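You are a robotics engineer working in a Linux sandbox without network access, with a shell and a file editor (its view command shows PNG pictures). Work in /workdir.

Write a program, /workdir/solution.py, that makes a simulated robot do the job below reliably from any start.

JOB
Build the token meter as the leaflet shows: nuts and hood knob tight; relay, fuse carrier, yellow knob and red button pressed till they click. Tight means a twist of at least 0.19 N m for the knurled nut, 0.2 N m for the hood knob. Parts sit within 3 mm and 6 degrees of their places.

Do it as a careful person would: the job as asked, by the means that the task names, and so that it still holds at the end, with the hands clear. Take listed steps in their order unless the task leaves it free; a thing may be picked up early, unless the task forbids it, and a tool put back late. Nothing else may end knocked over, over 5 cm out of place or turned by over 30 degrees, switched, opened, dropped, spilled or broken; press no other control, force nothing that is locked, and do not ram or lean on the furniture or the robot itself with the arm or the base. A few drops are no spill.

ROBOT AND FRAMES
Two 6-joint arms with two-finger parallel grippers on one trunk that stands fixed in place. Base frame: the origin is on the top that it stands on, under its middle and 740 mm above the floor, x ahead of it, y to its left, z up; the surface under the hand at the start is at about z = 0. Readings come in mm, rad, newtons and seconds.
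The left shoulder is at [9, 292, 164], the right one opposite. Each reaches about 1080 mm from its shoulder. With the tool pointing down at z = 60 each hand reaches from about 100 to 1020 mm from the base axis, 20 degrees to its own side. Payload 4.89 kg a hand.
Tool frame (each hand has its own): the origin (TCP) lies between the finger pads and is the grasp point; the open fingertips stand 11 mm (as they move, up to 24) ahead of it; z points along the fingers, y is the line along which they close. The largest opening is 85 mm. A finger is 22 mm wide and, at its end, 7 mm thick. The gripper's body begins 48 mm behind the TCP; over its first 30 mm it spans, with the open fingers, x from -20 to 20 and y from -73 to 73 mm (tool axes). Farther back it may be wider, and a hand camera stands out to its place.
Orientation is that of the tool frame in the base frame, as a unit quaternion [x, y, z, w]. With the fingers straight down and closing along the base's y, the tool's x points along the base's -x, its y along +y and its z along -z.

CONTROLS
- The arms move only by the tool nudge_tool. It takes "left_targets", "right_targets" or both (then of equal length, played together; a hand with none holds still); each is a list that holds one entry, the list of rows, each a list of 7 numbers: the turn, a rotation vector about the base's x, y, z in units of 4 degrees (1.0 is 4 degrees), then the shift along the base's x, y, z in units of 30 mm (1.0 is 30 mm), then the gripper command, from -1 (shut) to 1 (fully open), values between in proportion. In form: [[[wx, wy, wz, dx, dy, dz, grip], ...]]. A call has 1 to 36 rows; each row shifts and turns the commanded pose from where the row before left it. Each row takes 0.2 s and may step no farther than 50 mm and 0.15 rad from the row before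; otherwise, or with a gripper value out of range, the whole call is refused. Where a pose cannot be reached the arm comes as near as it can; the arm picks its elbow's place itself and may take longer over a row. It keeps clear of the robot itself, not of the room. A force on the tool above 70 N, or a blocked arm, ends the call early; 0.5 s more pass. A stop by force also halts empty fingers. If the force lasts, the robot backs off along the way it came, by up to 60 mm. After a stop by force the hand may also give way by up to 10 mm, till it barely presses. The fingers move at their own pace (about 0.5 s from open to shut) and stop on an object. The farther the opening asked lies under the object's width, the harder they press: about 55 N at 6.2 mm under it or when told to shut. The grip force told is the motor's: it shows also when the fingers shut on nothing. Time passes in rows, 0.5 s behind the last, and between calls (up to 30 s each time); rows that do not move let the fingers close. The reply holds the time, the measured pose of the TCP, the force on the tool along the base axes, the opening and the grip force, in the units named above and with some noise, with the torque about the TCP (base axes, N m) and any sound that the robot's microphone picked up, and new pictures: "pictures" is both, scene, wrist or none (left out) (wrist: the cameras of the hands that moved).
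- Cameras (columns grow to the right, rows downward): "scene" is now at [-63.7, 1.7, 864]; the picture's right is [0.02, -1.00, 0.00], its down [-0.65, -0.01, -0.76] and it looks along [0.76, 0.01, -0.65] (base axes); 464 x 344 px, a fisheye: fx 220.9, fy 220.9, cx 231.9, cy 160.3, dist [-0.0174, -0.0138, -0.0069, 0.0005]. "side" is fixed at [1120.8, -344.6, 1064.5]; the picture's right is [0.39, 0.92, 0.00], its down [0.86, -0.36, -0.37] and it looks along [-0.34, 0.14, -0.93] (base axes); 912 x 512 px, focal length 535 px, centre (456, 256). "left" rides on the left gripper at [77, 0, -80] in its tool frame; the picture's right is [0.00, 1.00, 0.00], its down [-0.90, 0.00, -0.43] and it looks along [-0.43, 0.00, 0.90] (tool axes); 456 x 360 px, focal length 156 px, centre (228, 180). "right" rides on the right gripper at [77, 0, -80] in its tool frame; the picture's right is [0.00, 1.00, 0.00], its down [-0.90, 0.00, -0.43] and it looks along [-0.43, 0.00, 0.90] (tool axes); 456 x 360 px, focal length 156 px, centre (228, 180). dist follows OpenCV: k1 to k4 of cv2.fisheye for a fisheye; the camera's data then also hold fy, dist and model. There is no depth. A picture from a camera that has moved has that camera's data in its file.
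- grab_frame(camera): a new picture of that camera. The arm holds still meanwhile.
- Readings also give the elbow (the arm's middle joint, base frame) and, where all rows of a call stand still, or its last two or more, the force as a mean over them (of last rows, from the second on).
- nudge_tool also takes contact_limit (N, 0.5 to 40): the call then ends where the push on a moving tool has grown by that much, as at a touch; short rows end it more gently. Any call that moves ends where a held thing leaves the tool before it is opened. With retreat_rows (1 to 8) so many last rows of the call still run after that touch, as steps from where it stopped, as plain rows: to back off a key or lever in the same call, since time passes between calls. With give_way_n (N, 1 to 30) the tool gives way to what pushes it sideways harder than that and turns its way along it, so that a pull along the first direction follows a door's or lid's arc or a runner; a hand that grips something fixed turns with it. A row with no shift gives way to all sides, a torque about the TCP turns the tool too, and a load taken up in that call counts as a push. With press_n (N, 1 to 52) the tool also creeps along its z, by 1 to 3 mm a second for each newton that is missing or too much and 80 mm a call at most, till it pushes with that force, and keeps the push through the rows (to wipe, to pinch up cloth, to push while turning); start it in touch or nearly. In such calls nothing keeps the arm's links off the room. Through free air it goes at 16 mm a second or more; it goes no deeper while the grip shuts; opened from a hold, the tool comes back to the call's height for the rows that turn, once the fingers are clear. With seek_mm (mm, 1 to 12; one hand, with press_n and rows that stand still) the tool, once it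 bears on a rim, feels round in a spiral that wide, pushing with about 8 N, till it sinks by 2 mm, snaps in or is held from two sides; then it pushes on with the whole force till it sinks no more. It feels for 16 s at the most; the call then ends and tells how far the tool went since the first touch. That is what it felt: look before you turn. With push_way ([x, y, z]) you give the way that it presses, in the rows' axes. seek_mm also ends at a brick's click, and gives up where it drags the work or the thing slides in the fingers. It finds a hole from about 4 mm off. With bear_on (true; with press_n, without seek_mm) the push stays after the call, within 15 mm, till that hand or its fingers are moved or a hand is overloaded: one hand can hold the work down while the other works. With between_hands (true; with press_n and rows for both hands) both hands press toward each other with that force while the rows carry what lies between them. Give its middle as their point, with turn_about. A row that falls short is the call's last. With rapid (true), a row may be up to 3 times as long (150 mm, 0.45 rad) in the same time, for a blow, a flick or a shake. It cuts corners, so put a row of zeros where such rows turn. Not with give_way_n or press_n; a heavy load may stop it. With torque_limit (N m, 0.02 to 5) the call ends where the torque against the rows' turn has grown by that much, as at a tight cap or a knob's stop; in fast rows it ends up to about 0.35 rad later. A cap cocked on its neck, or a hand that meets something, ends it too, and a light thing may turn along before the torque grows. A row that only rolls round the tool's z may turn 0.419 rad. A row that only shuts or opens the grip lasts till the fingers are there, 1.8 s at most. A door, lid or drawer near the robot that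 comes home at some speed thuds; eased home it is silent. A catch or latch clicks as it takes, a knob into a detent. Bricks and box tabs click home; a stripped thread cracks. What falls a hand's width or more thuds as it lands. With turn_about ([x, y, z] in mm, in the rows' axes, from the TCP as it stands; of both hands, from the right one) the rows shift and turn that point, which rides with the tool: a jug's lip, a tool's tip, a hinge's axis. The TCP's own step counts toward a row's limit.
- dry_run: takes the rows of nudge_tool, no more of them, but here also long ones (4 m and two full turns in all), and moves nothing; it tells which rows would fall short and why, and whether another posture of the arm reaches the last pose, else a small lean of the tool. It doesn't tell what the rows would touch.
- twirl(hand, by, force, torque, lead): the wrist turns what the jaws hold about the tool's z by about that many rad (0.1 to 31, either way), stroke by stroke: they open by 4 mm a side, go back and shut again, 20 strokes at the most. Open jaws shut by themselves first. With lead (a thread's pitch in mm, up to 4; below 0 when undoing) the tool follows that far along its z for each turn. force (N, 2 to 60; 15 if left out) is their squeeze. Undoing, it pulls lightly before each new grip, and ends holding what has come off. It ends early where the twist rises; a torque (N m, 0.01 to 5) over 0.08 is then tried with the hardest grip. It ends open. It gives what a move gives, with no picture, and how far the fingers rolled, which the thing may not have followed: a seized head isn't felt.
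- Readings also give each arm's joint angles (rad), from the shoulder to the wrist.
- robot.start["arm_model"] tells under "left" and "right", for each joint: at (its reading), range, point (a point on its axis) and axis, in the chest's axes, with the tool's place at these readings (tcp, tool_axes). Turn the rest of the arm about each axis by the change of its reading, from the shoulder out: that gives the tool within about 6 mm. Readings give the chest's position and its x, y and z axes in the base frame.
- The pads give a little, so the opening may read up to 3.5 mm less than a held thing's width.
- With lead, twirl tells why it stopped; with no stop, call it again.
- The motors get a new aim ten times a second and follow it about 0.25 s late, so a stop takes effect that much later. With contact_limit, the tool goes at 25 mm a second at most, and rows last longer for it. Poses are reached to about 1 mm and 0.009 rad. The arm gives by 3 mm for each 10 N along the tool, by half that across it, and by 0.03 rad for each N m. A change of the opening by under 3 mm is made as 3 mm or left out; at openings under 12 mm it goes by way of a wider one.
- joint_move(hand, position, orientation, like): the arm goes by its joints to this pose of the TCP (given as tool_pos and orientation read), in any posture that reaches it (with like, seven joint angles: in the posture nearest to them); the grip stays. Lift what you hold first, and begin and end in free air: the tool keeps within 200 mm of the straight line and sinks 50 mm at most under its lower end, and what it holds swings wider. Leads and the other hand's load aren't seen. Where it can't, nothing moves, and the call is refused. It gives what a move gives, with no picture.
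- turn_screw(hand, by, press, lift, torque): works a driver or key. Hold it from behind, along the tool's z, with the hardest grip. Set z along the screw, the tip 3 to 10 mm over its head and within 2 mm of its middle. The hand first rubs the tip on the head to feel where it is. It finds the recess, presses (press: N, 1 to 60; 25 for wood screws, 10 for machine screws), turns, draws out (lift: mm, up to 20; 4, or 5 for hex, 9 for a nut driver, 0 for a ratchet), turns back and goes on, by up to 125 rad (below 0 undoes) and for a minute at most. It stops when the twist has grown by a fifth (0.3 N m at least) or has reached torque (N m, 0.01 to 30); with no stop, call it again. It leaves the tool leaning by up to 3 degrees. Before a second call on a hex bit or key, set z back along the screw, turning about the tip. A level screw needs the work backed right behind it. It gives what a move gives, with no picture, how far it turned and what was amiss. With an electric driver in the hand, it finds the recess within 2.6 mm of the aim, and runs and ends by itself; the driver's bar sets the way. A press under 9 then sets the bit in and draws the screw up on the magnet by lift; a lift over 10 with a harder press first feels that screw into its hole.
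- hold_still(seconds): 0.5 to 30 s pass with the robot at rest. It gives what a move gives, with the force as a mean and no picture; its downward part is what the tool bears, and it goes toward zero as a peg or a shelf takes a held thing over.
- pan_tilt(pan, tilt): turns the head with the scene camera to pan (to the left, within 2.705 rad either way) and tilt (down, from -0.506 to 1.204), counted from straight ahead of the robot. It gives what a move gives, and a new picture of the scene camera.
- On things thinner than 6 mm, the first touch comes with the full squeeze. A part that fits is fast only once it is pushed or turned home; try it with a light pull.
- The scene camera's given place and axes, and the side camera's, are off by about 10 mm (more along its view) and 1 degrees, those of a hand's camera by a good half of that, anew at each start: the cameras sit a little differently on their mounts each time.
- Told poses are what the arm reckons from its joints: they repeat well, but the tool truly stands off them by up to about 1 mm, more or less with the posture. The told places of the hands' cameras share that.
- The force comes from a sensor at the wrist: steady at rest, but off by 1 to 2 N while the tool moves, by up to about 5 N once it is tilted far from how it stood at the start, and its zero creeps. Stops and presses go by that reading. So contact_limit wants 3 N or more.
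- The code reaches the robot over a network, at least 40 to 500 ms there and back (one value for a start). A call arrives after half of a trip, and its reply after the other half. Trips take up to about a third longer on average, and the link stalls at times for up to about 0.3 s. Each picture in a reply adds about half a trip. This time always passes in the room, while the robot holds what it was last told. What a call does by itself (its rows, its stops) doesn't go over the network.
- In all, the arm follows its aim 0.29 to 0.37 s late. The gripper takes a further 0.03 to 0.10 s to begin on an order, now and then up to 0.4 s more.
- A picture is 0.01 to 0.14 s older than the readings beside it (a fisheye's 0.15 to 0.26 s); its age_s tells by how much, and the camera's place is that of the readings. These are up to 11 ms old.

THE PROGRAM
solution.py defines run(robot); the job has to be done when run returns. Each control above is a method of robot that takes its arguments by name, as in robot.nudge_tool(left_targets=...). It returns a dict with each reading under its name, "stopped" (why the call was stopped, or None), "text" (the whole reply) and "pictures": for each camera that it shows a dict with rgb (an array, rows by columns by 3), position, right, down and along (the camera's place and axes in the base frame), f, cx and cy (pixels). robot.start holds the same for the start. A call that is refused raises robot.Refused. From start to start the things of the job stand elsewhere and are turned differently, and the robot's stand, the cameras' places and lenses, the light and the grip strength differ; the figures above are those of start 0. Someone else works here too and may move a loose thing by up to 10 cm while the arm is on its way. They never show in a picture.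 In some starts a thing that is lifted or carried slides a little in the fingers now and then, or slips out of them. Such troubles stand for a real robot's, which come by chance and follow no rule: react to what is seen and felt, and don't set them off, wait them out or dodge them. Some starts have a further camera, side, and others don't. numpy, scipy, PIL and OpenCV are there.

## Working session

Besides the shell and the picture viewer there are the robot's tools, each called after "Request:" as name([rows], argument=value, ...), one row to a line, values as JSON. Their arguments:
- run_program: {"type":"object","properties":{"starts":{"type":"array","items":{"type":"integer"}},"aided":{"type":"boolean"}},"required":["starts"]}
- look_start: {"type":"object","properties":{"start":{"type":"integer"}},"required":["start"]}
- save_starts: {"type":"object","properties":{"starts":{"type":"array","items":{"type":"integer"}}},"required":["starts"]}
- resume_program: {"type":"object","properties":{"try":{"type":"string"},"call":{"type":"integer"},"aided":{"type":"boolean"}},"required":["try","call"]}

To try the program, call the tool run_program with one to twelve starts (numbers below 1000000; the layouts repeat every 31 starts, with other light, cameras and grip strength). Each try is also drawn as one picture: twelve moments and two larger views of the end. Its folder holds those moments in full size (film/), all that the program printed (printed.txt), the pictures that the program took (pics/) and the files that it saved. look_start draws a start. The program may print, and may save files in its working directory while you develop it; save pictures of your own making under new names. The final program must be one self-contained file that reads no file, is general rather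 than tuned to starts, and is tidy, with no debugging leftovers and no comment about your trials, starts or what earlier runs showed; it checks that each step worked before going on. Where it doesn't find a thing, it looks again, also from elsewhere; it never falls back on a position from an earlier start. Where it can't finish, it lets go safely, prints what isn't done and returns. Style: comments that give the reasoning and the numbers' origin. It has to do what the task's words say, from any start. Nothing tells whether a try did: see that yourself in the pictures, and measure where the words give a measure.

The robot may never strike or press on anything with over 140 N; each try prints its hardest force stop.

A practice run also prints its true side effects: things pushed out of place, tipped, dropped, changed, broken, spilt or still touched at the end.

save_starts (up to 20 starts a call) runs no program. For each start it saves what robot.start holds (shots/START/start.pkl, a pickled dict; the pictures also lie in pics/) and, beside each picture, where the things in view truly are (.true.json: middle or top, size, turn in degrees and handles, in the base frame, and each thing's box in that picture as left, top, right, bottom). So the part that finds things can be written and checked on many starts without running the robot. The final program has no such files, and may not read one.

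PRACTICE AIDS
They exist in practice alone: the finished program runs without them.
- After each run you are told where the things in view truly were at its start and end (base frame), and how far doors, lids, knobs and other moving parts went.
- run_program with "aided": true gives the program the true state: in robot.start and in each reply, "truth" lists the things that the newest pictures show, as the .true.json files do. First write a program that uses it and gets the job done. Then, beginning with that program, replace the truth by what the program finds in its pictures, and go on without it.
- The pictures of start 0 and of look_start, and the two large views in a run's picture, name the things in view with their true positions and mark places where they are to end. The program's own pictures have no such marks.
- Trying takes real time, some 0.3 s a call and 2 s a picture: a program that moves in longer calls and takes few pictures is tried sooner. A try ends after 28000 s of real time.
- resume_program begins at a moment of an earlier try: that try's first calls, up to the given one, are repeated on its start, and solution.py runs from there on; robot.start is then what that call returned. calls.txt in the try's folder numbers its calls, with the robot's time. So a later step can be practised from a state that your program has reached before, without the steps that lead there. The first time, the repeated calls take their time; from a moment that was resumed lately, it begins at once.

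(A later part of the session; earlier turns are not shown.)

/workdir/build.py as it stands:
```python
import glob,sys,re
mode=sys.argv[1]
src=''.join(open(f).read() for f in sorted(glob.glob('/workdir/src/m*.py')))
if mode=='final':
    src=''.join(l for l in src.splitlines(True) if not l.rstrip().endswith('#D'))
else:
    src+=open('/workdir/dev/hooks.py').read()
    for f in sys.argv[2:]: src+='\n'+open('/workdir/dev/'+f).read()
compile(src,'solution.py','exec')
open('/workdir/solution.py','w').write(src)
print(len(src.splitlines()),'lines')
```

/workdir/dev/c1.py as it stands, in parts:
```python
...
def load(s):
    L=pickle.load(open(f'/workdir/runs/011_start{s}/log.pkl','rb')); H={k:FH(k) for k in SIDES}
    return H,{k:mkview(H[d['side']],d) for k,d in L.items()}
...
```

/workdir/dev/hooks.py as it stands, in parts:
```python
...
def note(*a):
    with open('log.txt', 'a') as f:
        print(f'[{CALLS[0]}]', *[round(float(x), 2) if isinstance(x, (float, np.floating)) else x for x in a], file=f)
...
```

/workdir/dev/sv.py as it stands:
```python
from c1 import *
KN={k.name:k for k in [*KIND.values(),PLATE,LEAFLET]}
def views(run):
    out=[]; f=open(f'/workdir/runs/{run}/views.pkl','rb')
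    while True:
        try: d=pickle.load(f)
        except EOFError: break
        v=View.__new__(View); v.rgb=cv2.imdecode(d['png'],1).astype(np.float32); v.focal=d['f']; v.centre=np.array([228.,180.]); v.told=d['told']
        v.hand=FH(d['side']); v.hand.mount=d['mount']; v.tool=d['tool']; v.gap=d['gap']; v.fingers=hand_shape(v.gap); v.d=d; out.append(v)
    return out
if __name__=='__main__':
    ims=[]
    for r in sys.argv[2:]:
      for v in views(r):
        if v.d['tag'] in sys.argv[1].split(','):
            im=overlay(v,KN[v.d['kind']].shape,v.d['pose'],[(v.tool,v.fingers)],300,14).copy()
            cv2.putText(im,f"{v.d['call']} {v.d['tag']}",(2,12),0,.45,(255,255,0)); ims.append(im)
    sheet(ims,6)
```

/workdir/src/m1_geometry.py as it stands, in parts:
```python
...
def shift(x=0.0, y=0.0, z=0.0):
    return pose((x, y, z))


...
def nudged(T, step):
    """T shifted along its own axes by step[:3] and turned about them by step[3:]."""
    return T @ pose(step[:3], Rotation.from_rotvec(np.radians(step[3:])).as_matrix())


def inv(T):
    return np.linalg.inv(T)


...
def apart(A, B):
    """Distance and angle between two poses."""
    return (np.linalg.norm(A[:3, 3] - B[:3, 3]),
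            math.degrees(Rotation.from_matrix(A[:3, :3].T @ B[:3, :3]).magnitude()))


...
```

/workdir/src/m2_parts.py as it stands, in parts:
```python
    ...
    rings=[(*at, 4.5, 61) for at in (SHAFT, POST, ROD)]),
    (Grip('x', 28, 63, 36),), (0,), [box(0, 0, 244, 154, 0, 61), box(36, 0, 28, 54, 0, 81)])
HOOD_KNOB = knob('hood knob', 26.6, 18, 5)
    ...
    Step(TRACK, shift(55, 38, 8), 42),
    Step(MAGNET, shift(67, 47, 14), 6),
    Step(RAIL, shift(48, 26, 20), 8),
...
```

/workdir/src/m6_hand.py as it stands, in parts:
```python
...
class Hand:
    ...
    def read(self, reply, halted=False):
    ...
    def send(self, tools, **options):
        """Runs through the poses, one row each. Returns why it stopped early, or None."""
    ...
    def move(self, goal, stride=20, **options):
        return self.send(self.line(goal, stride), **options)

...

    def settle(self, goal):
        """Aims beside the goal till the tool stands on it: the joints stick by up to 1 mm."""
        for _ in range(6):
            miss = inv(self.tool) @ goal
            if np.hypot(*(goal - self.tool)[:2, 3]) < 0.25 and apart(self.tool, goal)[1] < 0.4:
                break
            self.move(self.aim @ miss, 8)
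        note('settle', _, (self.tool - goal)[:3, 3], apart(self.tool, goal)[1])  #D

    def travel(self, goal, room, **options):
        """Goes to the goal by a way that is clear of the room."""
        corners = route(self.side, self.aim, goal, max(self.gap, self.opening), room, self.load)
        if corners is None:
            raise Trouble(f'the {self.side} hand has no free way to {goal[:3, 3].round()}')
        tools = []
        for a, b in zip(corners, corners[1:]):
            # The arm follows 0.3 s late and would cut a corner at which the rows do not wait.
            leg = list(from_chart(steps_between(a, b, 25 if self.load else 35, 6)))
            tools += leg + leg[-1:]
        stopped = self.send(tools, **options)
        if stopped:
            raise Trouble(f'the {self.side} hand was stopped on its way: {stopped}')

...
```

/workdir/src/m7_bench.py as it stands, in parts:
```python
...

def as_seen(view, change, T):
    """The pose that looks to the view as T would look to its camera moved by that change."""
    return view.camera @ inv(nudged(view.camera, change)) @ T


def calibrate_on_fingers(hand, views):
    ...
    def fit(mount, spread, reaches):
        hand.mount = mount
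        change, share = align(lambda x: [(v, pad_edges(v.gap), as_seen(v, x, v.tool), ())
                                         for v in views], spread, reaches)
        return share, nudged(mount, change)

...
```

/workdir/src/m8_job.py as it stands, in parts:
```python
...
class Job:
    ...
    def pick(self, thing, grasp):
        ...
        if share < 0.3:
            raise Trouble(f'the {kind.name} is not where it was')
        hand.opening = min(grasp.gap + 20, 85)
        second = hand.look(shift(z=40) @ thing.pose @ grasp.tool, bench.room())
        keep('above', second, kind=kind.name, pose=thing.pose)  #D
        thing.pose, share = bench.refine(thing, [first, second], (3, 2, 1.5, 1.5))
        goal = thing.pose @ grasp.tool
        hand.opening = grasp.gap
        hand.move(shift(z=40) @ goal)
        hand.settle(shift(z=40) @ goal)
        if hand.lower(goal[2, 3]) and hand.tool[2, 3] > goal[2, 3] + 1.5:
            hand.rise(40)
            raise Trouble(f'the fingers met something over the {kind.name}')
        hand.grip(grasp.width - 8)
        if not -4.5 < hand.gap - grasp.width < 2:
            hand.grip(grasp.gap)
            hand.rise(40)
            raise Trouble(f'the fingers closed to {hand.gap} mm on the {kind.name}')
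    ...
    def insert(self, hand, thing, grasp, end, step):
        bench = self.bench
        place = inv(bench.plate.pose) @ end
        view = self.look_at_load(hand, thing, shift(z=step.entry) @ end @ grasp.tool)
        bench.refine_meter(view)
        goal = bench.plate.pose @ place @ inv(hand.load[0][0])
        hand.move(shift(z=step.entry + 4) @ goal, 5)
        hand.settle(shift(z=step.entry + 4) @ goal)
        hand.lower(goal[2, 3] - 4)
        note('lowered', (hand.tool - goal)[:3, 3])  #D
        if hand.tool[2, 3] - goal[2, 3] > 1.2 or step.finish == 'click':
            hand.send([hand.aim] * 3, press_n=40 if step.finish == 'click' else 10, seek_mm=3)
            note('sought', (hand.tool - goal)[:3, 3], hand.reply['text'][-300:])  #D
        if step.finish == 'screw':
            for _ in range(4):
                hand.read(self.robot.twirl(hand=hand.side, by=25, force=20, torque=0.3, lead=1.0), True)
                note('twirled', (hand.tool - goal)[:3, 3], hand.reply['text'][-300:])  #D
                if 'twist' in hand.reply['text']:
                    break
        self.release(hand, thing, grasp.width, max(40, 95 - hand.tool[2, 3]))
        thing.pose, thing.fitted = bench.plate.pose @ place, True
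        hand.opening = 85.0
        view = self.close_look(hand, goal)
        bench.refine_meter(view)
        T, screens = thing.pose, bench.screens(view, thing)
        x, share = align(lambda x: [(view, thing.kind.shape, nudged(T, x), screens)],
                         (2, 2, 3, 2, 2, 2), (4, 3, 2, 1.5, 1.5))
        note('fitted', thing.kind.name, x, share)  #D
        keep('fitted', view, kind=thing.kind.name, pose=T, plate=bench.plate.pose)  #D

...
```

```bash
cd /workdir
cat > dev/mkstate.py <<'E'
import pickle,sys,numpy as np
f=open(f'/workdir/runs/{sys.argv[1]}/state.pkl','rb')
def plain(x):
    if isinstance(x,np.ndarray): return x.tolist()
    if isinstance(x,np.generic): return x.item()
    if isinstance(x,dict): return {k:plain(v) for k,v in x.items()}
    if isinstance(x,(list,tuple)): return [plain(v) for v in x]
    return x
while True:
    st=pickle.load(f)
    if st['k']==int(sys.argv[2]): break
open('/workdir/dev/state.py','w').write('STATE='+repr(plain(st))+'\n'); print('call',st['calls'])
E
python3 - <<'E'
p='/workdir/src/m6_hand.py'; s=open(p).read()
a=s.index('    def settle'); b=s.index('    def travel')
s=s[:a]+'''    def settle(self, goal, stride=8):
        """Goes to the goal and makes up for the miss. The joints step by about 1 mm at the tool."""
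        self.move(goal, stride)
        for _ in range(3):
            if np.hypot(*(goal - self.tool)[:2, 3]) < 0.55 and apart(self.tool, goal)[1] < 0.6:
                break
            self.move(nudged(self.aim, 0.8 * change(self.tool, goal)))
        note('settle', _, (self.tool - goal)[:3, 3], apart(self.tool, goal)[1])  #D

'''+s[b:]
open(p,'w').write(s)
p='/workdir/src/m1_geometry.py'; s=open(p).read()
s=s.replace('''def inv(T):''','''def change(A, B):
    """The step by which A is nudged to B."""
    T = inv(A) @ B
    return np.r_[T[:3, 3], Rotation.from_matrix(T[:3, :3]).as_rotvec(degrees=True)]


def inv(T):''')
open(p,'w').write(s)
p='/workdir/src/m7_bench.py'; s=open(p).read()
s=s.replace('view, change, T','view, step, T').replace('by that change','by that step').replace('view.camera, change','view.camera, step').replace('change, share = align','step, share = align').replace('nudged(mount, change)','nudged(mount, step)')
open(p,'w').write(s)
p='/workdir/src/m8_job.py'; s=open(p).read()
s=s.replace("        hand.move(shift(z=40) @ goal)\n","").replace("        hand.move(shift(z=step.entry + 4) @ goal, 5)\n","")
s=s.replace('''        if hand.tool[2, 3] - goal[2, 3] > 1.2 or step.finish == 'click':
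            hand.send([hand.aim] * 3, press_n=40 if step.finish == 'click' else 10, seek_mm=3)
            note('sought', (hand.tool - goal)[:3, 3], hand.reply['text'][-300:])  #D
''','''        if hand.tool[2, 3] - goal[2, 3] > 1.2 and step.finish == 'set':
            hand.send([hand.aim] * 3, press_n=10, seek_mm=3)
            note('sought', (hand.tool - goal)[:3, 3])  #D
        if step.finish == 'click':
            hand.send([hand.aim] * 10, press_n=50)
            note('pressed', (hand.tool - goal)[:3, 3])  #D
''').replace("for _ in range(4):\n                hand.read(","for _ in range(3):\n                hand.read(").replace("'twist' in hand.reply['text']","'twist' in hand.reply['text'] and 0").replace("hand.reply['text'][-300:]","hand.reply['text'].split('head pan')[1]")
open(p,'w').write(s)
p='/workdir/src/m2_parts.py'; s=open(p).read()
s=s.replace("shift(67, 47, 14), 6","shift(67, 47, 13), 7")
open(p,'w').write(s)
E
python3 dev/mkstate.py 012_start3 7; python3 build.py dev state.py aided.py
```

```text
call 264
1159 lines
```

Request:
resume_program(try="012_start3", call=264, aided=true)

```text
start 3: the program ran to its end; ended at 1445 s after 173 calls; force stops 0; side effects: none; picture: runs/014_start3/film.png
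truly, at the start (base frame, mm): timer board middle [729.0, -417.0, 13.0], turned 52.0 degrees; transformer middle [867.0, -540.0, 16.0], turned 18.0 degrees; token track middle [981.0, -433.0, 12.0], turned 73.0 degrees; gauge rail middle [663.0, -150.0, 6.0], turned -104.0 degrees; round magnet middle [944.0, -56.0, 9.0], turned 124.0 degrees; track cover middle [917.0, -155.0, 9.0], turned 92.0 degrees; cash cup middle [840.0, -412.0, 20.0], turned 144.0 degrees; meter hood middle [717.0, 186.0, 41.0], turned -175.0 degrees; relay middle [652.0, -333.0, 10.0], turned -14.0 degrees; fuse carrier middle [924.0, -338.0, 6.0], turned 148.0 degrees; knurled nut middle [912.0, 313.0, 8.0], turned -81.0 degrees; knurled nut middle [712.0, 14.0, 8.0], turned -137.0 degrees; hood knob middle [868.0, 29.0, 9.0], turned 123.0 degrees; minutes knob middle [777.0, -549.0, 9.0], turned 13.0 degrees; return button middle [977.0, 8.0, 9.0], turned -160.0 degrees; meter leaflet middle [501.0, -279.0, 133.0], turned 90.0 degrees
truly, at the end (base frame, mm): timer board middle [745.0, -219.0, 29.0], turned 90.0 degrees; transformer middle [826.0, -240.0, 24.0], turned -90.0 degrees; token track middle [747.0, -95.0, 20.0], turned 90.0 degrees; gauge rail middle [759.0, -101.0, 26.0], turned 91.0 degrees; round magnet middle [738.0, -83.0, 22.0], turned 90.0 degrees; track cover middle [746.0, -94.0, 41.0], turned 90.0 degrees; cash cup middle [827.0, -88.0, 28.0], turned 90.0 degrees; meter hood middle [719.0, 186.0, 41.0], turned -175.0 degrees; fuse carrier middle [826.0, -158.0, 23.0], turned -89.0 degrees; knurled nut middle [754.0, -135.0, 43.0], turned 88.0 degrees; knurled nut middle [738.0, -55.0, 47.0], turned -6.0 degrees; hood knob middle [868.0, 29.0, 9.0], turned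 123.0 degrees; minutes knob middle [777.0, -549.0, 9.0], turned 13.0 degrees; return button middle [977.0, 8.0, 9.0], turned -160.0 degrees; meter back plate middle [785.0, -150.0, 42.0], turned 90.0 degrees
step 11 Trouble('too many tries')
```

```bash
cd /workdir && grep -v '    nudge' runs/014_start3/log.txt | cut -c1-300 | grep -v -e '^$' -e settle -e 'refine' -e ' held ' | head -120
```

```text
[264] STEP 7 track cover
[264] plan track cover right -10 28 False [ 917. -155.    0.    0.    0.   92.] [ 910. -280.    0.    0.    0.   60.]
[273] in hand track cover [ 0.64  0.88 -0.35  0.17  0.75 -0.74] 0.55
[274] set down 0.12
[276] plan track cover right 0 12 True [ 910. -280.    0.    0.    0.   60.] [747.71 -94.08  31.78   0.     0.    89.67]
[284] in hand track cover [ 0.85 -0.06  5.15 -0.02 -1.54  0.06] 0.81
[284] meter [-0.76 -0.54  0.13  0.35] 0.53 [ 785.93 -150.06    0.13    0.      0.     89.8 ]
[289] lowered [ 0.27 -0.85  6.05]
[290] sought [-1.53 -0.75  5.15]
[293] meter [ 0.09  0.91  0.12 -0.17] 0.55 [ 785.02 -149.97   -0.03    0.      0.     89.92]
[293] fitted track cover [-0.95  0.57 -0.53 -1.01 -0.51 -0.11] 0.82
[293] STEP 8 knurled nut
[293] plan knurled nut left 0 24.4 False [912. 313.   0.   0.   0. -81.] [790.  20.   0.   0.   0.  30.]
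[304] in hand knurled nut [-2.4  -0.32  1.57  0.05  0.32 -0.  ] 0.59
[305] set down -0.49
[307] plan knurled nut right 0 24.4 True [790.  20.   0.   0.   0.  30.] [ 755.05 -134.92   35.97    0.      0.     89.92]
[318] in hand knurled nut [-1.54 -0.14  0.48  0.16  1.09 -0.  ] 0.64
[318] meter [ 0.14 -1.09  0.02 -0.2 ] 0.59 [ 786.11 -149.83   -0.24    0.      0.     89.94]
[322] lowered [-0.23 -0.72  5.72]
[323]     twirl r  {'hand': 'right', 'by': 25, 'force': 20, 'torque': 0.3, 'lead': 1.0} t 904.9 [754.7, -135.6, 72.2] F [-1.3, 0.3, 0.8] gap 37.6 0.0  ['fingers rolled: 19.722']
[323] twirled [-1.43 -1.42  3.72] , tilt: [-0.216, 0.407]
fingers rolled: 19.722
strokes: 7
[324]     twirl r  {'hand': 'right', 'by': 25, 'force': 20, 'torque': 0.3, 'lead': 1.0} t 965.3 [754.9, -135.5, 71.0] F [-1.6, 0.8, 0.7] gap 37.3 0.0  ['fingers rolled: 15.708']
[324] twirled [-1.23 -1.32  2.52] , tilt: [-0.216, 0.407]
fingers rolled: 15.708
strokes: 6
[325]     twirl r  {'hand': 'right', 'by': 25, 'force': 20, 'torque': 0.3, 'lead': 1.0} t 989.7 [754.9, -135.0, 70.6] F [-1.4, 0.9, 0.6] gap 36.7 0.1 the twist at the wrist rose to the torque asked for ['fingers rolled: 2.356']
[325] twirled [-1.23 -0.82  2.12] , tilt: [-0.216, 0.407]
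fingers rolled: 2.356
strokes: 3
stopped: the twist at the wrist rose to the torque asked for
[328] meter [0.18 0.9  0.05 0.11] 0.56 [ 785.22 -149.65   -0.12    0.      0.     89.99]
[328] fitted knurled nut [-0.13  0.04 -2.54 -0.11  0.04  0.  ] 1.0
[328] STEP 9 knurled nut
[328] plan knurled nut right 0 24.4 True [ 712.   14.    0.   -0.   -0. -137.] [739.23 -54.65  35.88   0.     0.    89.99]
[338] in hand knurled nut [-1.53  0.03  0.58  0.01  1.28 -0.  ] 0.51
[338] meter [-0.18  0.35  0.02  0.33] 0.55 [ 784.87 -149.83    0.21    0.      0.     90.01]
[342] lowered [ 0.35 -0.73 10.85]
[343]     twirl r  {'hand': 'right', 'by': 25, 'force': 20, 'torque': 0.3, 'lead': 1.0} t 1114.1 [738.9, -56.2, 76.2] F [-1.1, 0.2, 0.8] gap 37.6 0.0  ['fingers rolled: 19.548']
[343] twirled [ 0.05 -1.43  7.65] , tilt: [-0.216, 0.407]
fingers rolled: 19.548
strokes: 7
[344]     twirl r  {'hand': 'right', 'by': 25, 'force': 20, 'torque': 0.3, 'lead': 1.0} t 1145.2 [739.4, -55.9, 79.4] F [-1.4, 0.3, 0.9] gap 0.0 52.0 the grip shut on nothing ['fingers rolled: 0.681']
[344] twirled [ 0.55 -1.13 10.85] , tilt: [-0.216, 0.407]
fingers rolled: 0.681
strokes: 1
stopped: the grip shut on nothing
[345]     twirl r  {'hand': 'right', 'by': 25, 'force': 20, 'torque': 0.3, 'lead': 1.0} t 1147.7 [739.4, -55.9, 79.4] F [-1.2, 0.4, 1.1] gap 0.0 52.2 the jaws are shut, and hold nothing ['fingers rolled: 0.0']
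[345] twirled [ 0.55 -1.13 10.85] , tilt: [-0.216, 0.407]
fingers rolled: 0.0
strokes: 0
stopped: the jaws are shut, and hold nothing
[348] meter [ 0.2   0.71 -0.15 -0.09] 0.53 [ 784.16 -149.63    0.12    0.      0.     89.86]
[348] fitted knurled nut [-0.19 -0.3  -0.07  0.12 -0.02 -0.  ] 0.86
[348] STEP 10 cash cup
[348] plan cash cup right 0 44 True [ 840. -412.    0.    0.    0.  144.] [826.31 -87.73   8.12   0.     0.    89.86]
[357] in hand cash cup [-0.63  0.5  -0.7   0.12 -0.21 -0.24] 0.63
[357] meter [-0.19 -0.67  0.14 -0.09] 0.47 [ 784.83 -149.82    0.03    0.      0.     90.01]
[362] lowered [ 0.17  0.05 -1.73]
[365] meter [ 0.04  0.17  0.02 -0.15] 0.5 [ 784.66 -149.78   -0.12    0.      0.     90.03]
[365] fitted cash cup [ 0.02 -1.07 -2.57 -1.26 -0.87 -0.09] 0.91
[365] STEP 11 hood
[365] plan hood right 0 28 True [ 717.  186.    0.   -0.   -0. -175.] [ 784.66 -149.78    7.88    0.      0.     90.03]
[376] TROUBLE the fingers closed to 38.3 mm on the hood
[376] plan hood right 0 28 True [ 718.02  185.98    0.52   -0.     -0.   -175.25] [ 784.66 -149.78    7.88    0.      0.     90.03]
[389] TROUBLE the fingers closed to 38.3 mm on the hood
[389] plan hood right 0 28 True [ 718.64  186.03    0.41   -0.     -0.   -175.23] [ 784.66 -149.78    7.88    0.      0.     90.03]
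[401] TROUBLE the fingers closed to 38.3 mm on the hood
[401] plan hood right 0 28 True [ 718.47  185.84    0.34   -0.     -0.   -175.26] [ 784.66 -149.78    7.88    0.      0.     90.03]
[413] TROUBLE the fingers closed to 38.3 mm on the hood
[413] plan hood right 0 28 True [ 718.43  185.95    0.23   -0.     -0.   -175.31] [ 784.66 -149.78    7.88    0.      0.     90.03]
[425] TROUBLE the fingers closed to 38.3 mm on the hood
[425] plan hood right 0 28 True [ 718.67  186.04    0.11   -0.     -0.   -175.31] [ 784.66 -149.78    7.88    0.      0.     90.03]
[437] TROUBLE the fingers closed to 38.3 mm on the hood
[437] Traceback (most recent call last):
  File "solution.py", line 1156, in run
    try: job.do(STEPS[k])
         ~~~~~~^^^^^^^^^^
  File "solution.py", line 1083, in do
    raise Trouble('too many tries')
<run_path>.Trouble: too many tries
```

```bash
cd /workdir/dev && export OMP_NUM_THREADS=1 OPENBLAS_NUM_THREADS=1 && python3 sv.py held,fitted,close 014_start3
```

```text
(no output)
```

View /workdir/pics/m.png

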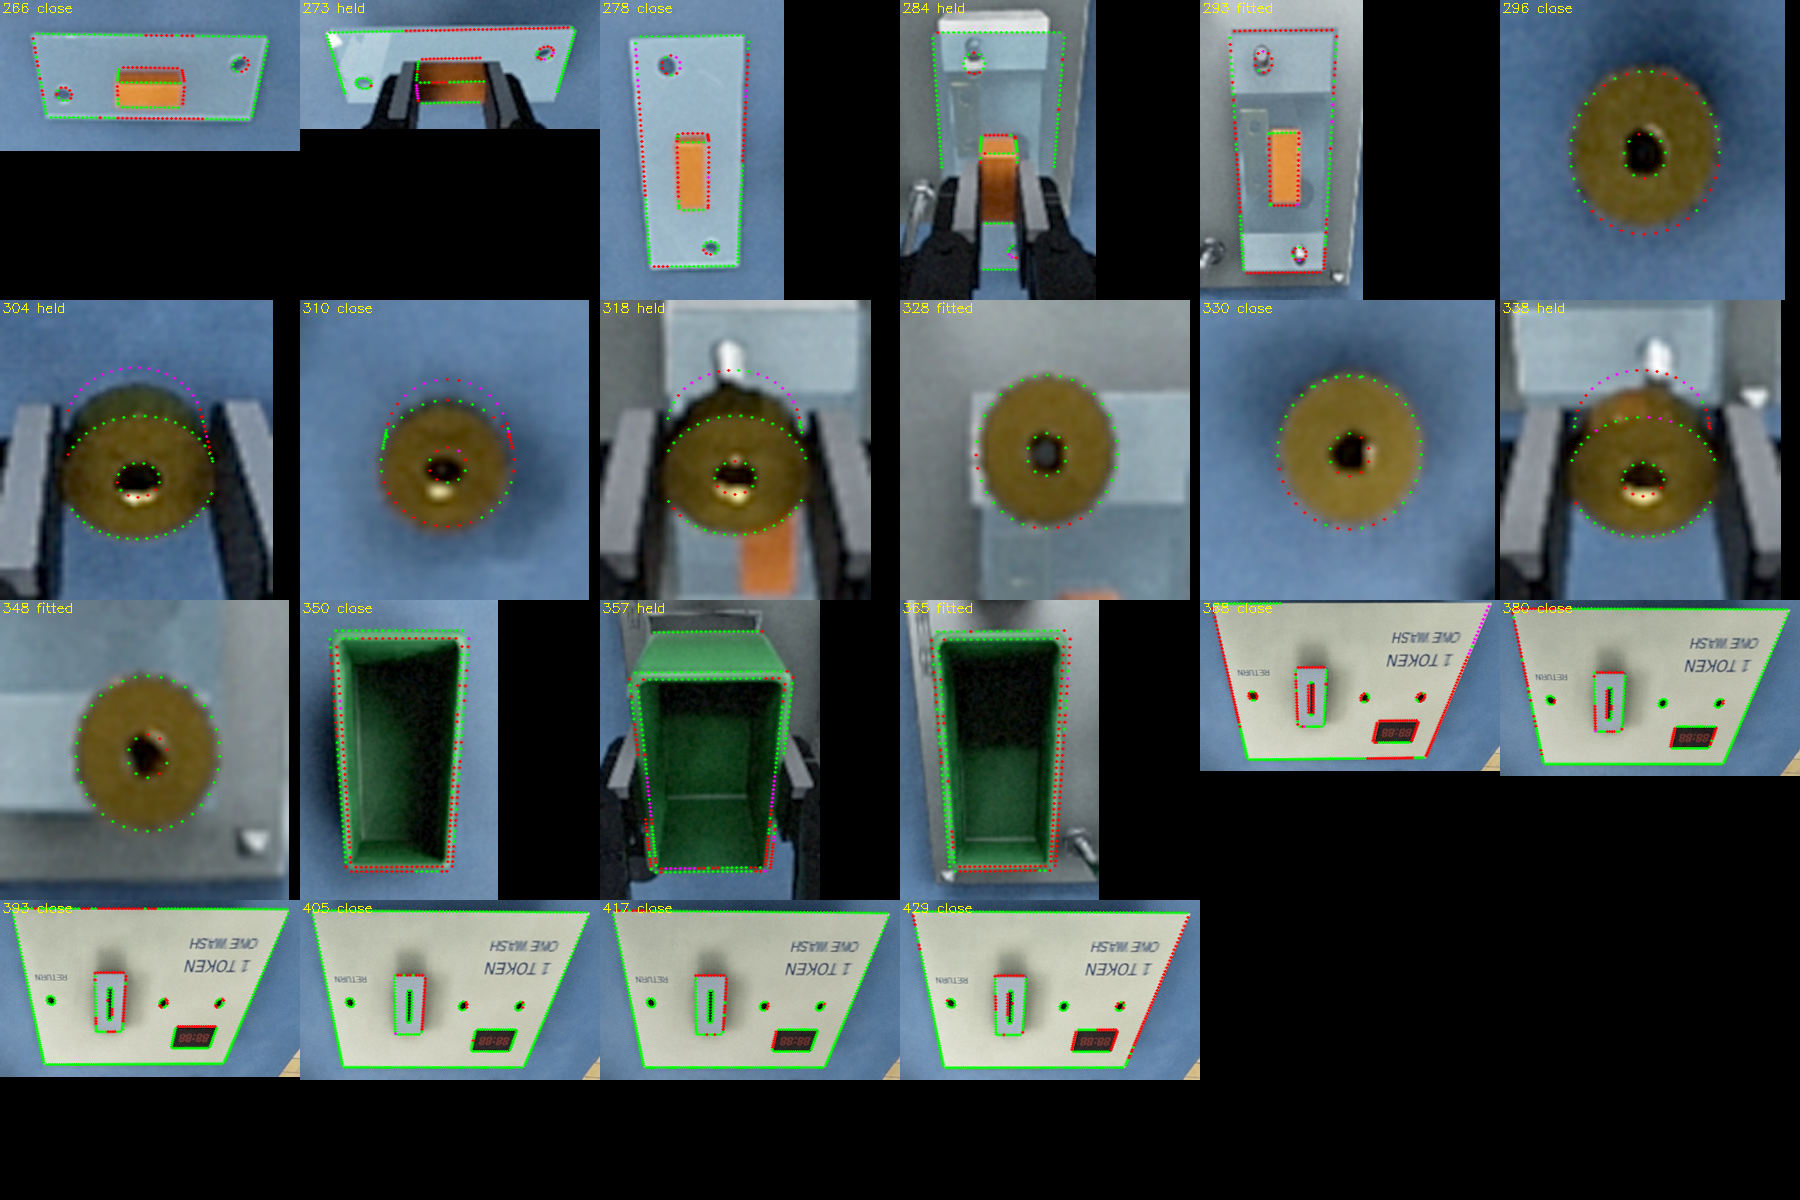

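```bash
cd /workdir && grep -E '^\[(28[0-9]|29[0-2]|31[7-9]|32[0-7]|33[6-9]|34[0-7]|36[6-9]|37[0-6])\]     ' runs/014_start3/log.txt | cut -c1-250; awk '/^\[323\]/,/^\[324\]/' runs/014_start3/text.txt | grep -v left_ | cut -c1-200; awk '/^\[374\]/,/^\[375\]/' runs/014_start3/text.txt | grep -v left_ | cut -c1-200
```

```text
[280]     nudge r 1  t 715.9 [910.9, -279.9, 70.9] F [-0.9, 0.3, 0.5] gap 22.0 0.1  
[281]     nudge r 20 {'contact_limit': 5} t 720.8 [911.0, -279.7, 30.8] F [-0.5, 0.5, 0.8] gap 22.0 0.0  
[282]     nudge r 2  t 722.4 [911.0, -279.7, 31.0] F [-0.5, 0.4, 0.7] gap 12.1 46.6  
[283]     nudge r 8  t 725.0 [910.6, -279.5, 70.9] F [-1.0, 0.8, 0.1] gap 12.1 46.0  
[284]     nudge r 20 {'pictures': 'wrist'} t 730.0 [747.4, -93.7, 91.7] F [-0.9, 0.6, 0.7] gap 12.1 45.9  
[285]     nudge r 1  t 731.6 [747.7, -93.5, 83.6] F [-0.9, 0.2, 0.4] gap 12.1 45.9  
[286]     nudge r 1  t 732.8 [748.4, -95.0, 83.7] F [-1.0, 0.7, 0.5] gap 12.1 46.3  
[287]     nudge r 1  t 734.0 [747.5, -93.5, 84.9] F [-0.7, 0.8, 0.3] gap 12.1 46.2  
[288]     nudge r 1  t 735.2 [748.3, -94.9, 84.3] F [-1.0, 0.5, 0.0] gap 12.1 45.5  
[289]     nudge r 13 {'contact_limit': 5} t 738.3 [748.4, -95.1, 68.5] F [-1.0, 0.7, 1.3] gap 12.1 45.5 the force on the tool changed by as much as was asked 
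[290]     nudge r 3 {'press_n': 10, 'seek_mm': 3} t 744.4 [746.6, -95.0, 67.6] F [1.2, 1.8, 1.5] gap 12.1 45.8 it sank and bears again, or is held from two sides ['the right tool went since the first touch: [-1.7, -0.5, -0.4]']
[291]     nudge r 2  t 746.0 [746.6, -95.0, 67.5] F [-0.3, 1.0, 0.5] gap 18.7 0.0  
[292]     nudge r 8  t 748.5 [746.7, -95.2, 107.6] F [-1.1, 0.7, 0.3] gap 18.7 0.1  
[317]     nudge r 8  t 829.9 [791.5, 20.1, 72.0] F [-1.4, 0.5, 0.0] gap 24.8 57.6  
[318]     nudge r 21 {'pictures': 'wrist'} t 835.1 [754.3, -134.2, 94.3] F [-1.4, 0.7, 0.7] gap 24.8 57.4  
[319]     nudge r 1  t 836.7 [755.5, -133.3, 86.9] F [-1.1, 0.4, 0.7] gap 24.8 57.6  
[320]     nudge r 1  t 837.8 [755.3, -133.6, 86.4] F [-1.2, 0.5, 0.8] gap 24.8 58.1  
[321]     nudge r 1  t 839.0 [756.2, -134.7, 86.0] F [-1.4, 1.0, 0.8] gap 24.8 57.4  
[322]     nudge r 11 {'contact_limit': 5} t 841.6 [755.9, -134.9, 74.2] F [-1.3, 0.4, 1.4] gap 24.8 57.7 the force on the tool changed by as much as was asked 
[323]     twirl r  {'hand': 'right', 'by': 25, 'force': 20, 'torque': 0.3, 'lead': 1.0} t 904.9 [754.7, -135.6, 72.2] F [-1.3, 0.3, 0.8] gap 37.6 0.0  ['fingers rolled: 19.722']
[324]     twirl r  {'hand': 'right', 'by': 25, 'force': 20, 'torque': 0.3, 'lead': 1.0} t 965.3 [754.9, -135.5, 71.0] F [-1.6, 0.8, 0.7] gap 37.3 0.0  ['fingers rolled: 15.708']
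[325]     twirl r  {'hand': 'right', 'by': 25, 'force': 20, 'torque': 0.3, 'lead': 1.0} t 989.7 [754.9, -135.0, 70.6] F [-1.4, 0.9, 0.6] gap 36.7 0.1 the twist at the wrist rose to the torque asked for ['fingers rolled: 2.356']
[326]     nudge r 2  t 991.2 [754.9, -135.0, 70.6] F [-1.4, 0.9, 0.9] gap 30.8 0.1  
[327]     nudge r 8  t 993.8 [755.0, -135.3, 111.0] F [-1.3, 0.5, 0.7] gap 30.8 0.0  
[336]     nudge r 8  t 1029.2 [712.1, 14.0, 72.9] F [-1.0, 0.9, 0.3] gap 24.8 57.3  
[337]     nudge r 36  t 1037.5 [736.9, -42.5, 159.6] F [-1.1, 1.0, 0.7] gap 24.8 57.4  
[338]     nudge r 12 {'pictures': 'wrist'} t 1040.8 [742.9, -54.6, 93.4] F [-1.5, 0.6, 0.9] gap 24.8 57.8  
[339]     nudge r 1  t 1042.4 [741.9, -54.3, 86.3] F [-1.2, 0.4, 0.8] gap 24.8 57.4  
[340]     nudge r 1  t 1043.6 [739.7, -55.0, 85.9] F [-1.1, 0.5, 0.6] gap 24.8 57.2  
[341]     nudge r 1  t 1044.8 [738.8, -54.5, 86.5] F [-1.0, 0.5, 0.4] gap 24.8 57.4  
[342]     nudge r 11 {'contact_limit': 5} t 1047.0 [739.2, -55.5, 79.4] F [-1.6, -0.4, 0.8] gap 24.8 57.4 the force on the tool changed by as much as was asked 
[343]     twirl r  {'hand': 'right', 'by': 25, 'force': 20, 'torque': 0.3, 'lead': 1.0} t 1114.1 [738.9, -56.2, 76.2] F [-1.1, 0.2, 0.8] gap 37.6 0.0  ['fingers rolled: 19.548']
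[344]     twirl r  {'hand': 'right', 'by': 25, 'force': 20, 'torque': 0.3, 'lead': 1.0} t 1145.2 [739.4, -55.9, 79.4] F [-1.4, 0.3, 0.9] gap 0.0 52.0 the grip shut on nothing ['fingers rolled: 0.681']
[345]     twirl r  {'hand': 'right', 'by': 25, 'force': 20, 'torque': 0.3, 'lead': 1.0} t 1147.7 [739.4, -55.9, 79.4] F [-1.2, 0.4, 1.1] gap 0.0 52.2 the jaws are shut, and hold nothing ['fingers rolled: 0.0']
[346]     nudge r 2  t 1149.4 [739.4, -55.9, 79.4] F [-1.2, 0.3, 1.0] gap 32.0 0.1  
[347]     nudge r 8  t 1152.0 [739.2, -55.7, 118.9] F [-0.9, 0.9, 0.4] gap 32.0 0.0  
[366]     nudge r 21 {'pictures': 'wrist'} t 1212.1 [670.8, 185.2, 178.4] F [-1.0, 0.1, 0.8] gap 85.1 0.2  
[367]     nudge r 36  t 1220.5 [681.3, 134.5, 165.2] F [-1.4, 1.1, 1.0] gap 85.1 0.1  
[368]     nudge r 14 {'pictures': 'wrist'} t 1224.4 [684.9, 117.9, 137.9] F [-1.2, 0.3, 0.9] gap 85.1 0.0  
[369]     nudge r 7 {'pictures': 'wrist'} t 1227.0 [680.3, 182.6, 128.1] F [-1.4, 0.3, 1.2] gap 58.3 0.0  
[370]     nudge r 1  t 1228.7 [680.3, 182.5, 128.2] F [-1.6, 0.4, 1.2] gap 38.3 0.1  
[371]     nudge r 1  t 1229.9 [681.4, 183.1, 127.8] F [-1.5, 0.1, 1.5] gap 38.3 0.1  
[372]     nudge r 1  t 1231.1 [682.3, 183.0, 126.9] F [-1.6, 0.2, 1.1] gap 38.3 0.0  
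[373]     nudge r 20 {'contact_limit': 5} t 1236.1 [682.6, 183.0, 87.5] F [-1.2, 0.2, 1.2] gap 38.3 0.2  
[374]     nudge r 2  t 1237.8 [682.6, 183.0, 87.7] F [-1.7, 0.1, 1.3] gap 30.1 57.8  
[375]     nudge r 2  t 1239.3 [682.6, 183.0, 87.4] F [-1.6, 0.4, 1.1] gap 38.3 0.2  
[376]     nudge r 4  t 1241.2 [682.4, 183.0, 127.1] F [-1.2, 0.3, 0.6] gap 38.3 0.0  
[323] twirl {'hand': 'right', 'by': 25, 'force': 20, 'torque': 0.3, 'lead': 1.0} time_s: 904.9
right_tool_pos: [754.7, -135.6, 72.2]
right_orientation: [0.94, 0.342, 0.001, 0.008]
right_ft_force: [-1.3, 0.3, 0.8]
right_mean force: [-1.19, 0.43, 0.82]
right_moment: [-0.07, -0.15, 0.05]
right_finger_gap: 37.6
right_grip_force: 0.0
right_joint angles: [0.215, 0.731, 0.0, 1.279, 2.014, 1.588, 2.658]
right_elbow: [336.0, -353.2, 481.2]
chest position: [-0.0, 0.0, 164.0]
chest axes: [[1.0, 0.0, 0.0], [0.0, 1.0, 0.0], [0.0, 0.0, 1.0]]
head pan, tilt: [-0.216, 0.407]
fingers rolled: 19.722
strokes: 7
[324] twirl {'hand': 'right', 'by': 25, 'force': 20, 'torque': 0.3, 'lead': 1.0} time_s: 965.3
[374] nudge_tool {} time_s: 1237.8
right_tool_pos: [682.6, 183.0, 87.7]
right_orientation: [0.677, 0.736, -0.002, -0.001]
right_ft_force: [-1.7, 0.1, 1.3]
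right_mean force: [-1.26, 0.19, 1.7]
right_moment: [0.27, -0.3, 0.16]
right_finger_gap: 30.1
right_grip_force: 57.8
right_joint angles: [0.614, 1.049, 0.0, 0.637, 1.681, 1.571, 2.101]
right_elbow: [357.1, -202.1, 376.0]
right joints allow a turn about the tool's z of: [0.873, -5.061]
chest position: [-0.0, 0.0, 164.0]
chest axes: [[1.0, 0.0, 0.0], [0.0, 1.0, 0.0], [0.0, 0.0, 1.0]]
head pan, tilt: [-0.216, 0.407]
[375] nudge_tool {} time_s: 1239.3
```

```bash
cd /workdir
head -3 runs/014_start3/calls.txt; tail -2 runs/014_start3/calls.txt; sed -i "s/(Grip('x', 28, 63, 36),)/(Grip('x', 30, 63, 36),)/; s/box(36, 0, 28, 54, 0, 81)/box(36, 0, 30, 56, 0, 81)/" src/m2_parts.py; python3 dev/mkstate.py 014_start3 11; python3 build.py dev state.py aided.py
```

```text
1 1.5 s nudge_tool
2 5.8 s nudge_tool
3 11.6 s nudge_tool
436 1443.1 s nudge_tool
437 1444.9 s nudge_tool
call 365
1159 lines
```

Request:
resume_program(try="014_start3", call=365, aided=true)

```text
start 3: the program ran to its end; ended at 1754 s after 122 calls; force stops 0; side effects: none; picture: runs/015_start3/film.png
truly, at the start (base frame, mm): timer board middle [729.0, -417.0, 13.0], turned 52.0 degrees; transformer middle [867.0, -540.0, 16.0], turned 18.0 degrees; token track middle [981.0, -433.0, 12.0], turned 73.0 degrees; gauge rail middle [663.0, -150.0, 6.0], turned -104.0 degrees; round magnet middle [944.0, -56.0, 9.0], turned 124.0 degrees; track cover middle [917.0, -155.0, 9.0], turned 92.0 degrees; cash cup middle [840.0, -412.0, 20.0], turned 144.0 degrees; meter hood middle [717.0, 186.0, 41.0], turned -175.0 degrees; relay middle [652.0, -333.0, 10.0], turned -14.0 degrees; fuse carrier middle [924.0, -338.0, 6.0], turned 148.0 degrees; knurled nut middle [912.0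, 313.0, 8.0], turned -81.0 degrees; knurled nut middle [712.0, 14.0, 8.0], turned -137.0 degrees; hood knob middle [868.0, 29.0, 9.0], turned 123.0 degrees; minutes knob middle [777.0, -549.0, 9.0], turned 13.0 degrees; return button middle [977.0, 8.0, 9.0], turned -160.0 degrees; meter leaflet middle [501.0, -279.0, 133.0], turned 90.0 degrees
truly, at the end (base frame, mm): timer board middle [752.0, -226.0, 29.0], turned 91.0 degrees; transformer middle [833.0, -246.0, 24.0], turned -89.0 degrees; token track middle [752.0, -101.0, 20.0], turned 91.0 degrees; gauge rail middle [764.0, -107.0, 25.0], turned 92.0 degrees; track cover middle [751.0, -101.0, 41.0], turned 91.0 degrees; cash cup middle [833.0, -406.0, 20.0], turned 144.0 degrees; meter hood middle [789.0, -155.0, 49.0], turned 91.0 degrees; relay middle [833.0, -200.0, 27.0], turned -89.0 degrees; fuse carrier middle [832.0, -163.0, 23.0], turned -89.0 degrees; knurled nut middle [760.0, -141.0, 43.0], turned 74.0 degrees; knurled nut middle [712.0, 14.0, 8.0], turned -137.0 degrees; hood knob middle [789.0, -166.0, 84.0], turned 166.0 degrees; minutes knob middle [791.0, -230.0, 81.0], turned 0.0 degrees; return button middle [792.0, -40.0, 78.0], turned -5.0 degrees; meter back plate middle [790.0, -156.0, 42.0], turned 91.0 degrees; meter leaflet middle [501.0, -279.0, 133.0], turned 90.0 degrees
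```

```bash
cd /workdir; grep -v '    nudge' runs/015_start3/log.txt | cut -c1-250 | grep -v -e '^$' -e settle -e 'refine' -e ' held ' | head -70; grep -E 'press_n|heard' runs/015_start3/log.txt | cut -c1-300
```

```text
[365] STEP 11 hood
[365] plan hood right 0 30 True [ 717.  186.    0.   -0.   -0. -175.] [ 784.66 -149.78    7.88    0.      0.     90.03]
[375] TROUBLE the fingers met something over the hood
[375] plan hood right 0 30 True [ 717.83  185.77    0.55   -0.     -0.   -175.23] [ 784.66 -149.78    7.88    0.      0.     90.03]
[388] in hand hood [-0.03 -0.76  2.62  0.33  0.28  0.16] 0.92
[388] meter [0. 0. 0. 0.] 0.0 [ 784.66 -149.78   -0.12    0.      0.     90.03]
[393] lowered [ 0.19 -0.52 20.98]
[394] sought [ 4.69 -5.52  2.48]
[397] meter [-0.02  0.05 -0.31 -0.13] 0.07 [ 784.6  -149.8    -0.24    0.      0.     89.72]
[397] fitted hood [ 1.24 -8.54  4.43 -3.74 -0.76  0.74] 0.35
[397] STEP 12 hood knob
[397] plan hood knob left 0 26.6 False [868.  29.   0.   0.   0. 123.] [820.  20.   0.   0.   0.  -0.]
[408] in hand hood knob [-2.79 -0.82  1.91  0.1   0.47 -0.01] 0.44
[409] set down -0.58
[411] plan hood knob right 0 26.6 True [820.  20.   0.   0.   0.  -0.] [ 784.48 -174.8    68.76   -0.      0.     14.72]
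[421] in hand hood knob [-1.91 -0.15  2.39  0.01  0.5  -0.  ] 0.69
[421] meter [ 0.15  0.35  0.06 -0.26] 0.06 [ 784.25 -149.65   -0.5     0.      0.     89.78]
[425] lowered [ 0.54 -0.19 12.2 ]
[426]     twirl r  {'hand': 'right', 'by': 25, 'force': 20, 'torque': 0.3, 'lead': 1.0} t 1588.3 [784.2, -172.9, 122.8] F [-1.4, 0.3, 1.3] gap 0.0 51.7 the grip shut on nothing ['fingers rolled: 4.014']
[426] twirled [ 0.04  1.61 25.3 ] , tilt: [-0.216, 0.407]
fingers rolled: 4.014
strokes: 2
stopped: the grip shut on nothing
[427]     twirl r  {'hand': 'right', 'by': 25, 'force': 20, 'torque': 0.3, 'lead': 1.0} t 1590.8 [784.2, -172.9, 122.8] F [-1.2, -0.1, 1.1] gap 0.0 52.6 the jaws are shut, and hold nothing ['fingers rolled: 0.0']
[427] twirled [ 0.04  1.61 25.3 ] , tilt: [-0.216, 0.407]
fingers rolled: 0.0
strokes: 0
stopped: the jaws are shut, and hold nothing
[428]     twirl r  {'hand': 'right', 'by': 25, 'force': 20, 'torque': 0.3, 'lead': 1.0} t 1593.3 [784.2, -172.9, 122.8] F [-1.2, 0.0, 1.3] gap 0.0 52.8 the jaws are shut, and hold nothing ['fingers rolled: 0.0']
[428] twirled [ 0.04  1.61 25.3 ] , tilt: [-0.216, 0.407]
fingers rolled: 0.0
strokes: 0
stopped: the jaws are shut, and hold nothing
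[431] meter [ 0.35 -0.4  -0.19 -0.43] 0.09 [ 784.65 -149.29   -0.93    0.      0.     89.58]
[431] fitted hood knob [ 3.19  2.03  1.58 -0.36  0.81 -0.  ] 0.24
[431] STEP 13 red button
[431] plan red button left -25 18 False [ 977.    8.    0.   -0.   -0. -160.] [820.  20.   0.   0.   0.  90.]
[443] in hand red button [-1.04 -0.56  1.43  0.01  0.24 -0.01] 0.89
[444] set down -0.49
[446] plan red button right 0 18 True [820.  20.   0.   0.   0.  90.] [788.38 -49.32  71.07   0.     0.    89.58]
[448] MOVED {'name': 'return button', 'centre': [819.0, 17.0, 9.0], 'size': [18.0, 18.0, 18.0], 'yaw': 91.0, 'tilt': 0, 'foot_top_z': [0.0, 18.0]} [820.  20.   9.]
[448] plan red button right 0 18 True [819.  17.   0.   0.   0.  91.] [788.38 -49.32  71.07   0.     0.    89.58]
[458] in hand red button [-1.42 -0.09  0.78  0.03  0.86 -0.  ] 0.57
[458] meter [-0.94 -2.72 -0.14  0.09] 0.21 [ 787.37 -150.26   -0.84    0.      0.     89.44]
[463] lowered [-0.05  0.56 12.74]
[464] pressed [ 0.85  3.66 -6.56]
[467] meter [ 1.39 -1.47  0.65  0.71] 0.4 [ 788.85 -148.89   -0.13    0.      0.     90.09]
[467] fitted red button [ 0.7  -0.61 -1.01  1.13 -0.19 -0.  ] 0.32
[467] STEP 14 yellow knob
[467] plan yellow knob right 0 24.4 True [ 777. -549.    0.    0.    0.   13.] [ 788.98 -236.89   71.87   -0.      0.     90.09]
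[478] in hand yellow knob [-1.76  0.03  0.52 -0.02  2.2   0.  ] 0.82
[478] meter [-3.1  -1.49  0.13  0.21] 0.41 [ 790.35 -151.99    0.08    0.      0.     90.22]
[483] lowered [ 1.42 -0.21  7.81]
[484] pressed [ 2.12  3.19 -7.39]
[487] meter [-2.99  0.38  0.51  0.32] 0.71 [ 789.98 -154.98    0.4     0.      0.     90.72]
[487] fitted yellow knob [-1.12  1.08 -1.08 -0.33 -0.32  0.  ] 0.1
[394]     nudge r 3 {'press_n': 10, 'seek_mm': 3} t 1462.8 [789.1, -119.3, 97.4] F [-0.7, 0.2, -1.5] gap 30.1 58.0 it sank and bears again, or is held from two sides ['the right tool went since the first touch: [4.3, -5.4, -18.3]']
[464]     nudge r 10 {'press_n': 50} t 1697.1 [792.2, -46.2, 94.0] F [-9.6, 5.3, 49.4] gap 17.3 43.0  
[484]     nudge r 10 {'press_n': 50} t 1746.0 [792.8, -236.7, 93.7] F [-7.0, 7.6, 42.2] gap 23.9 57.8  
```

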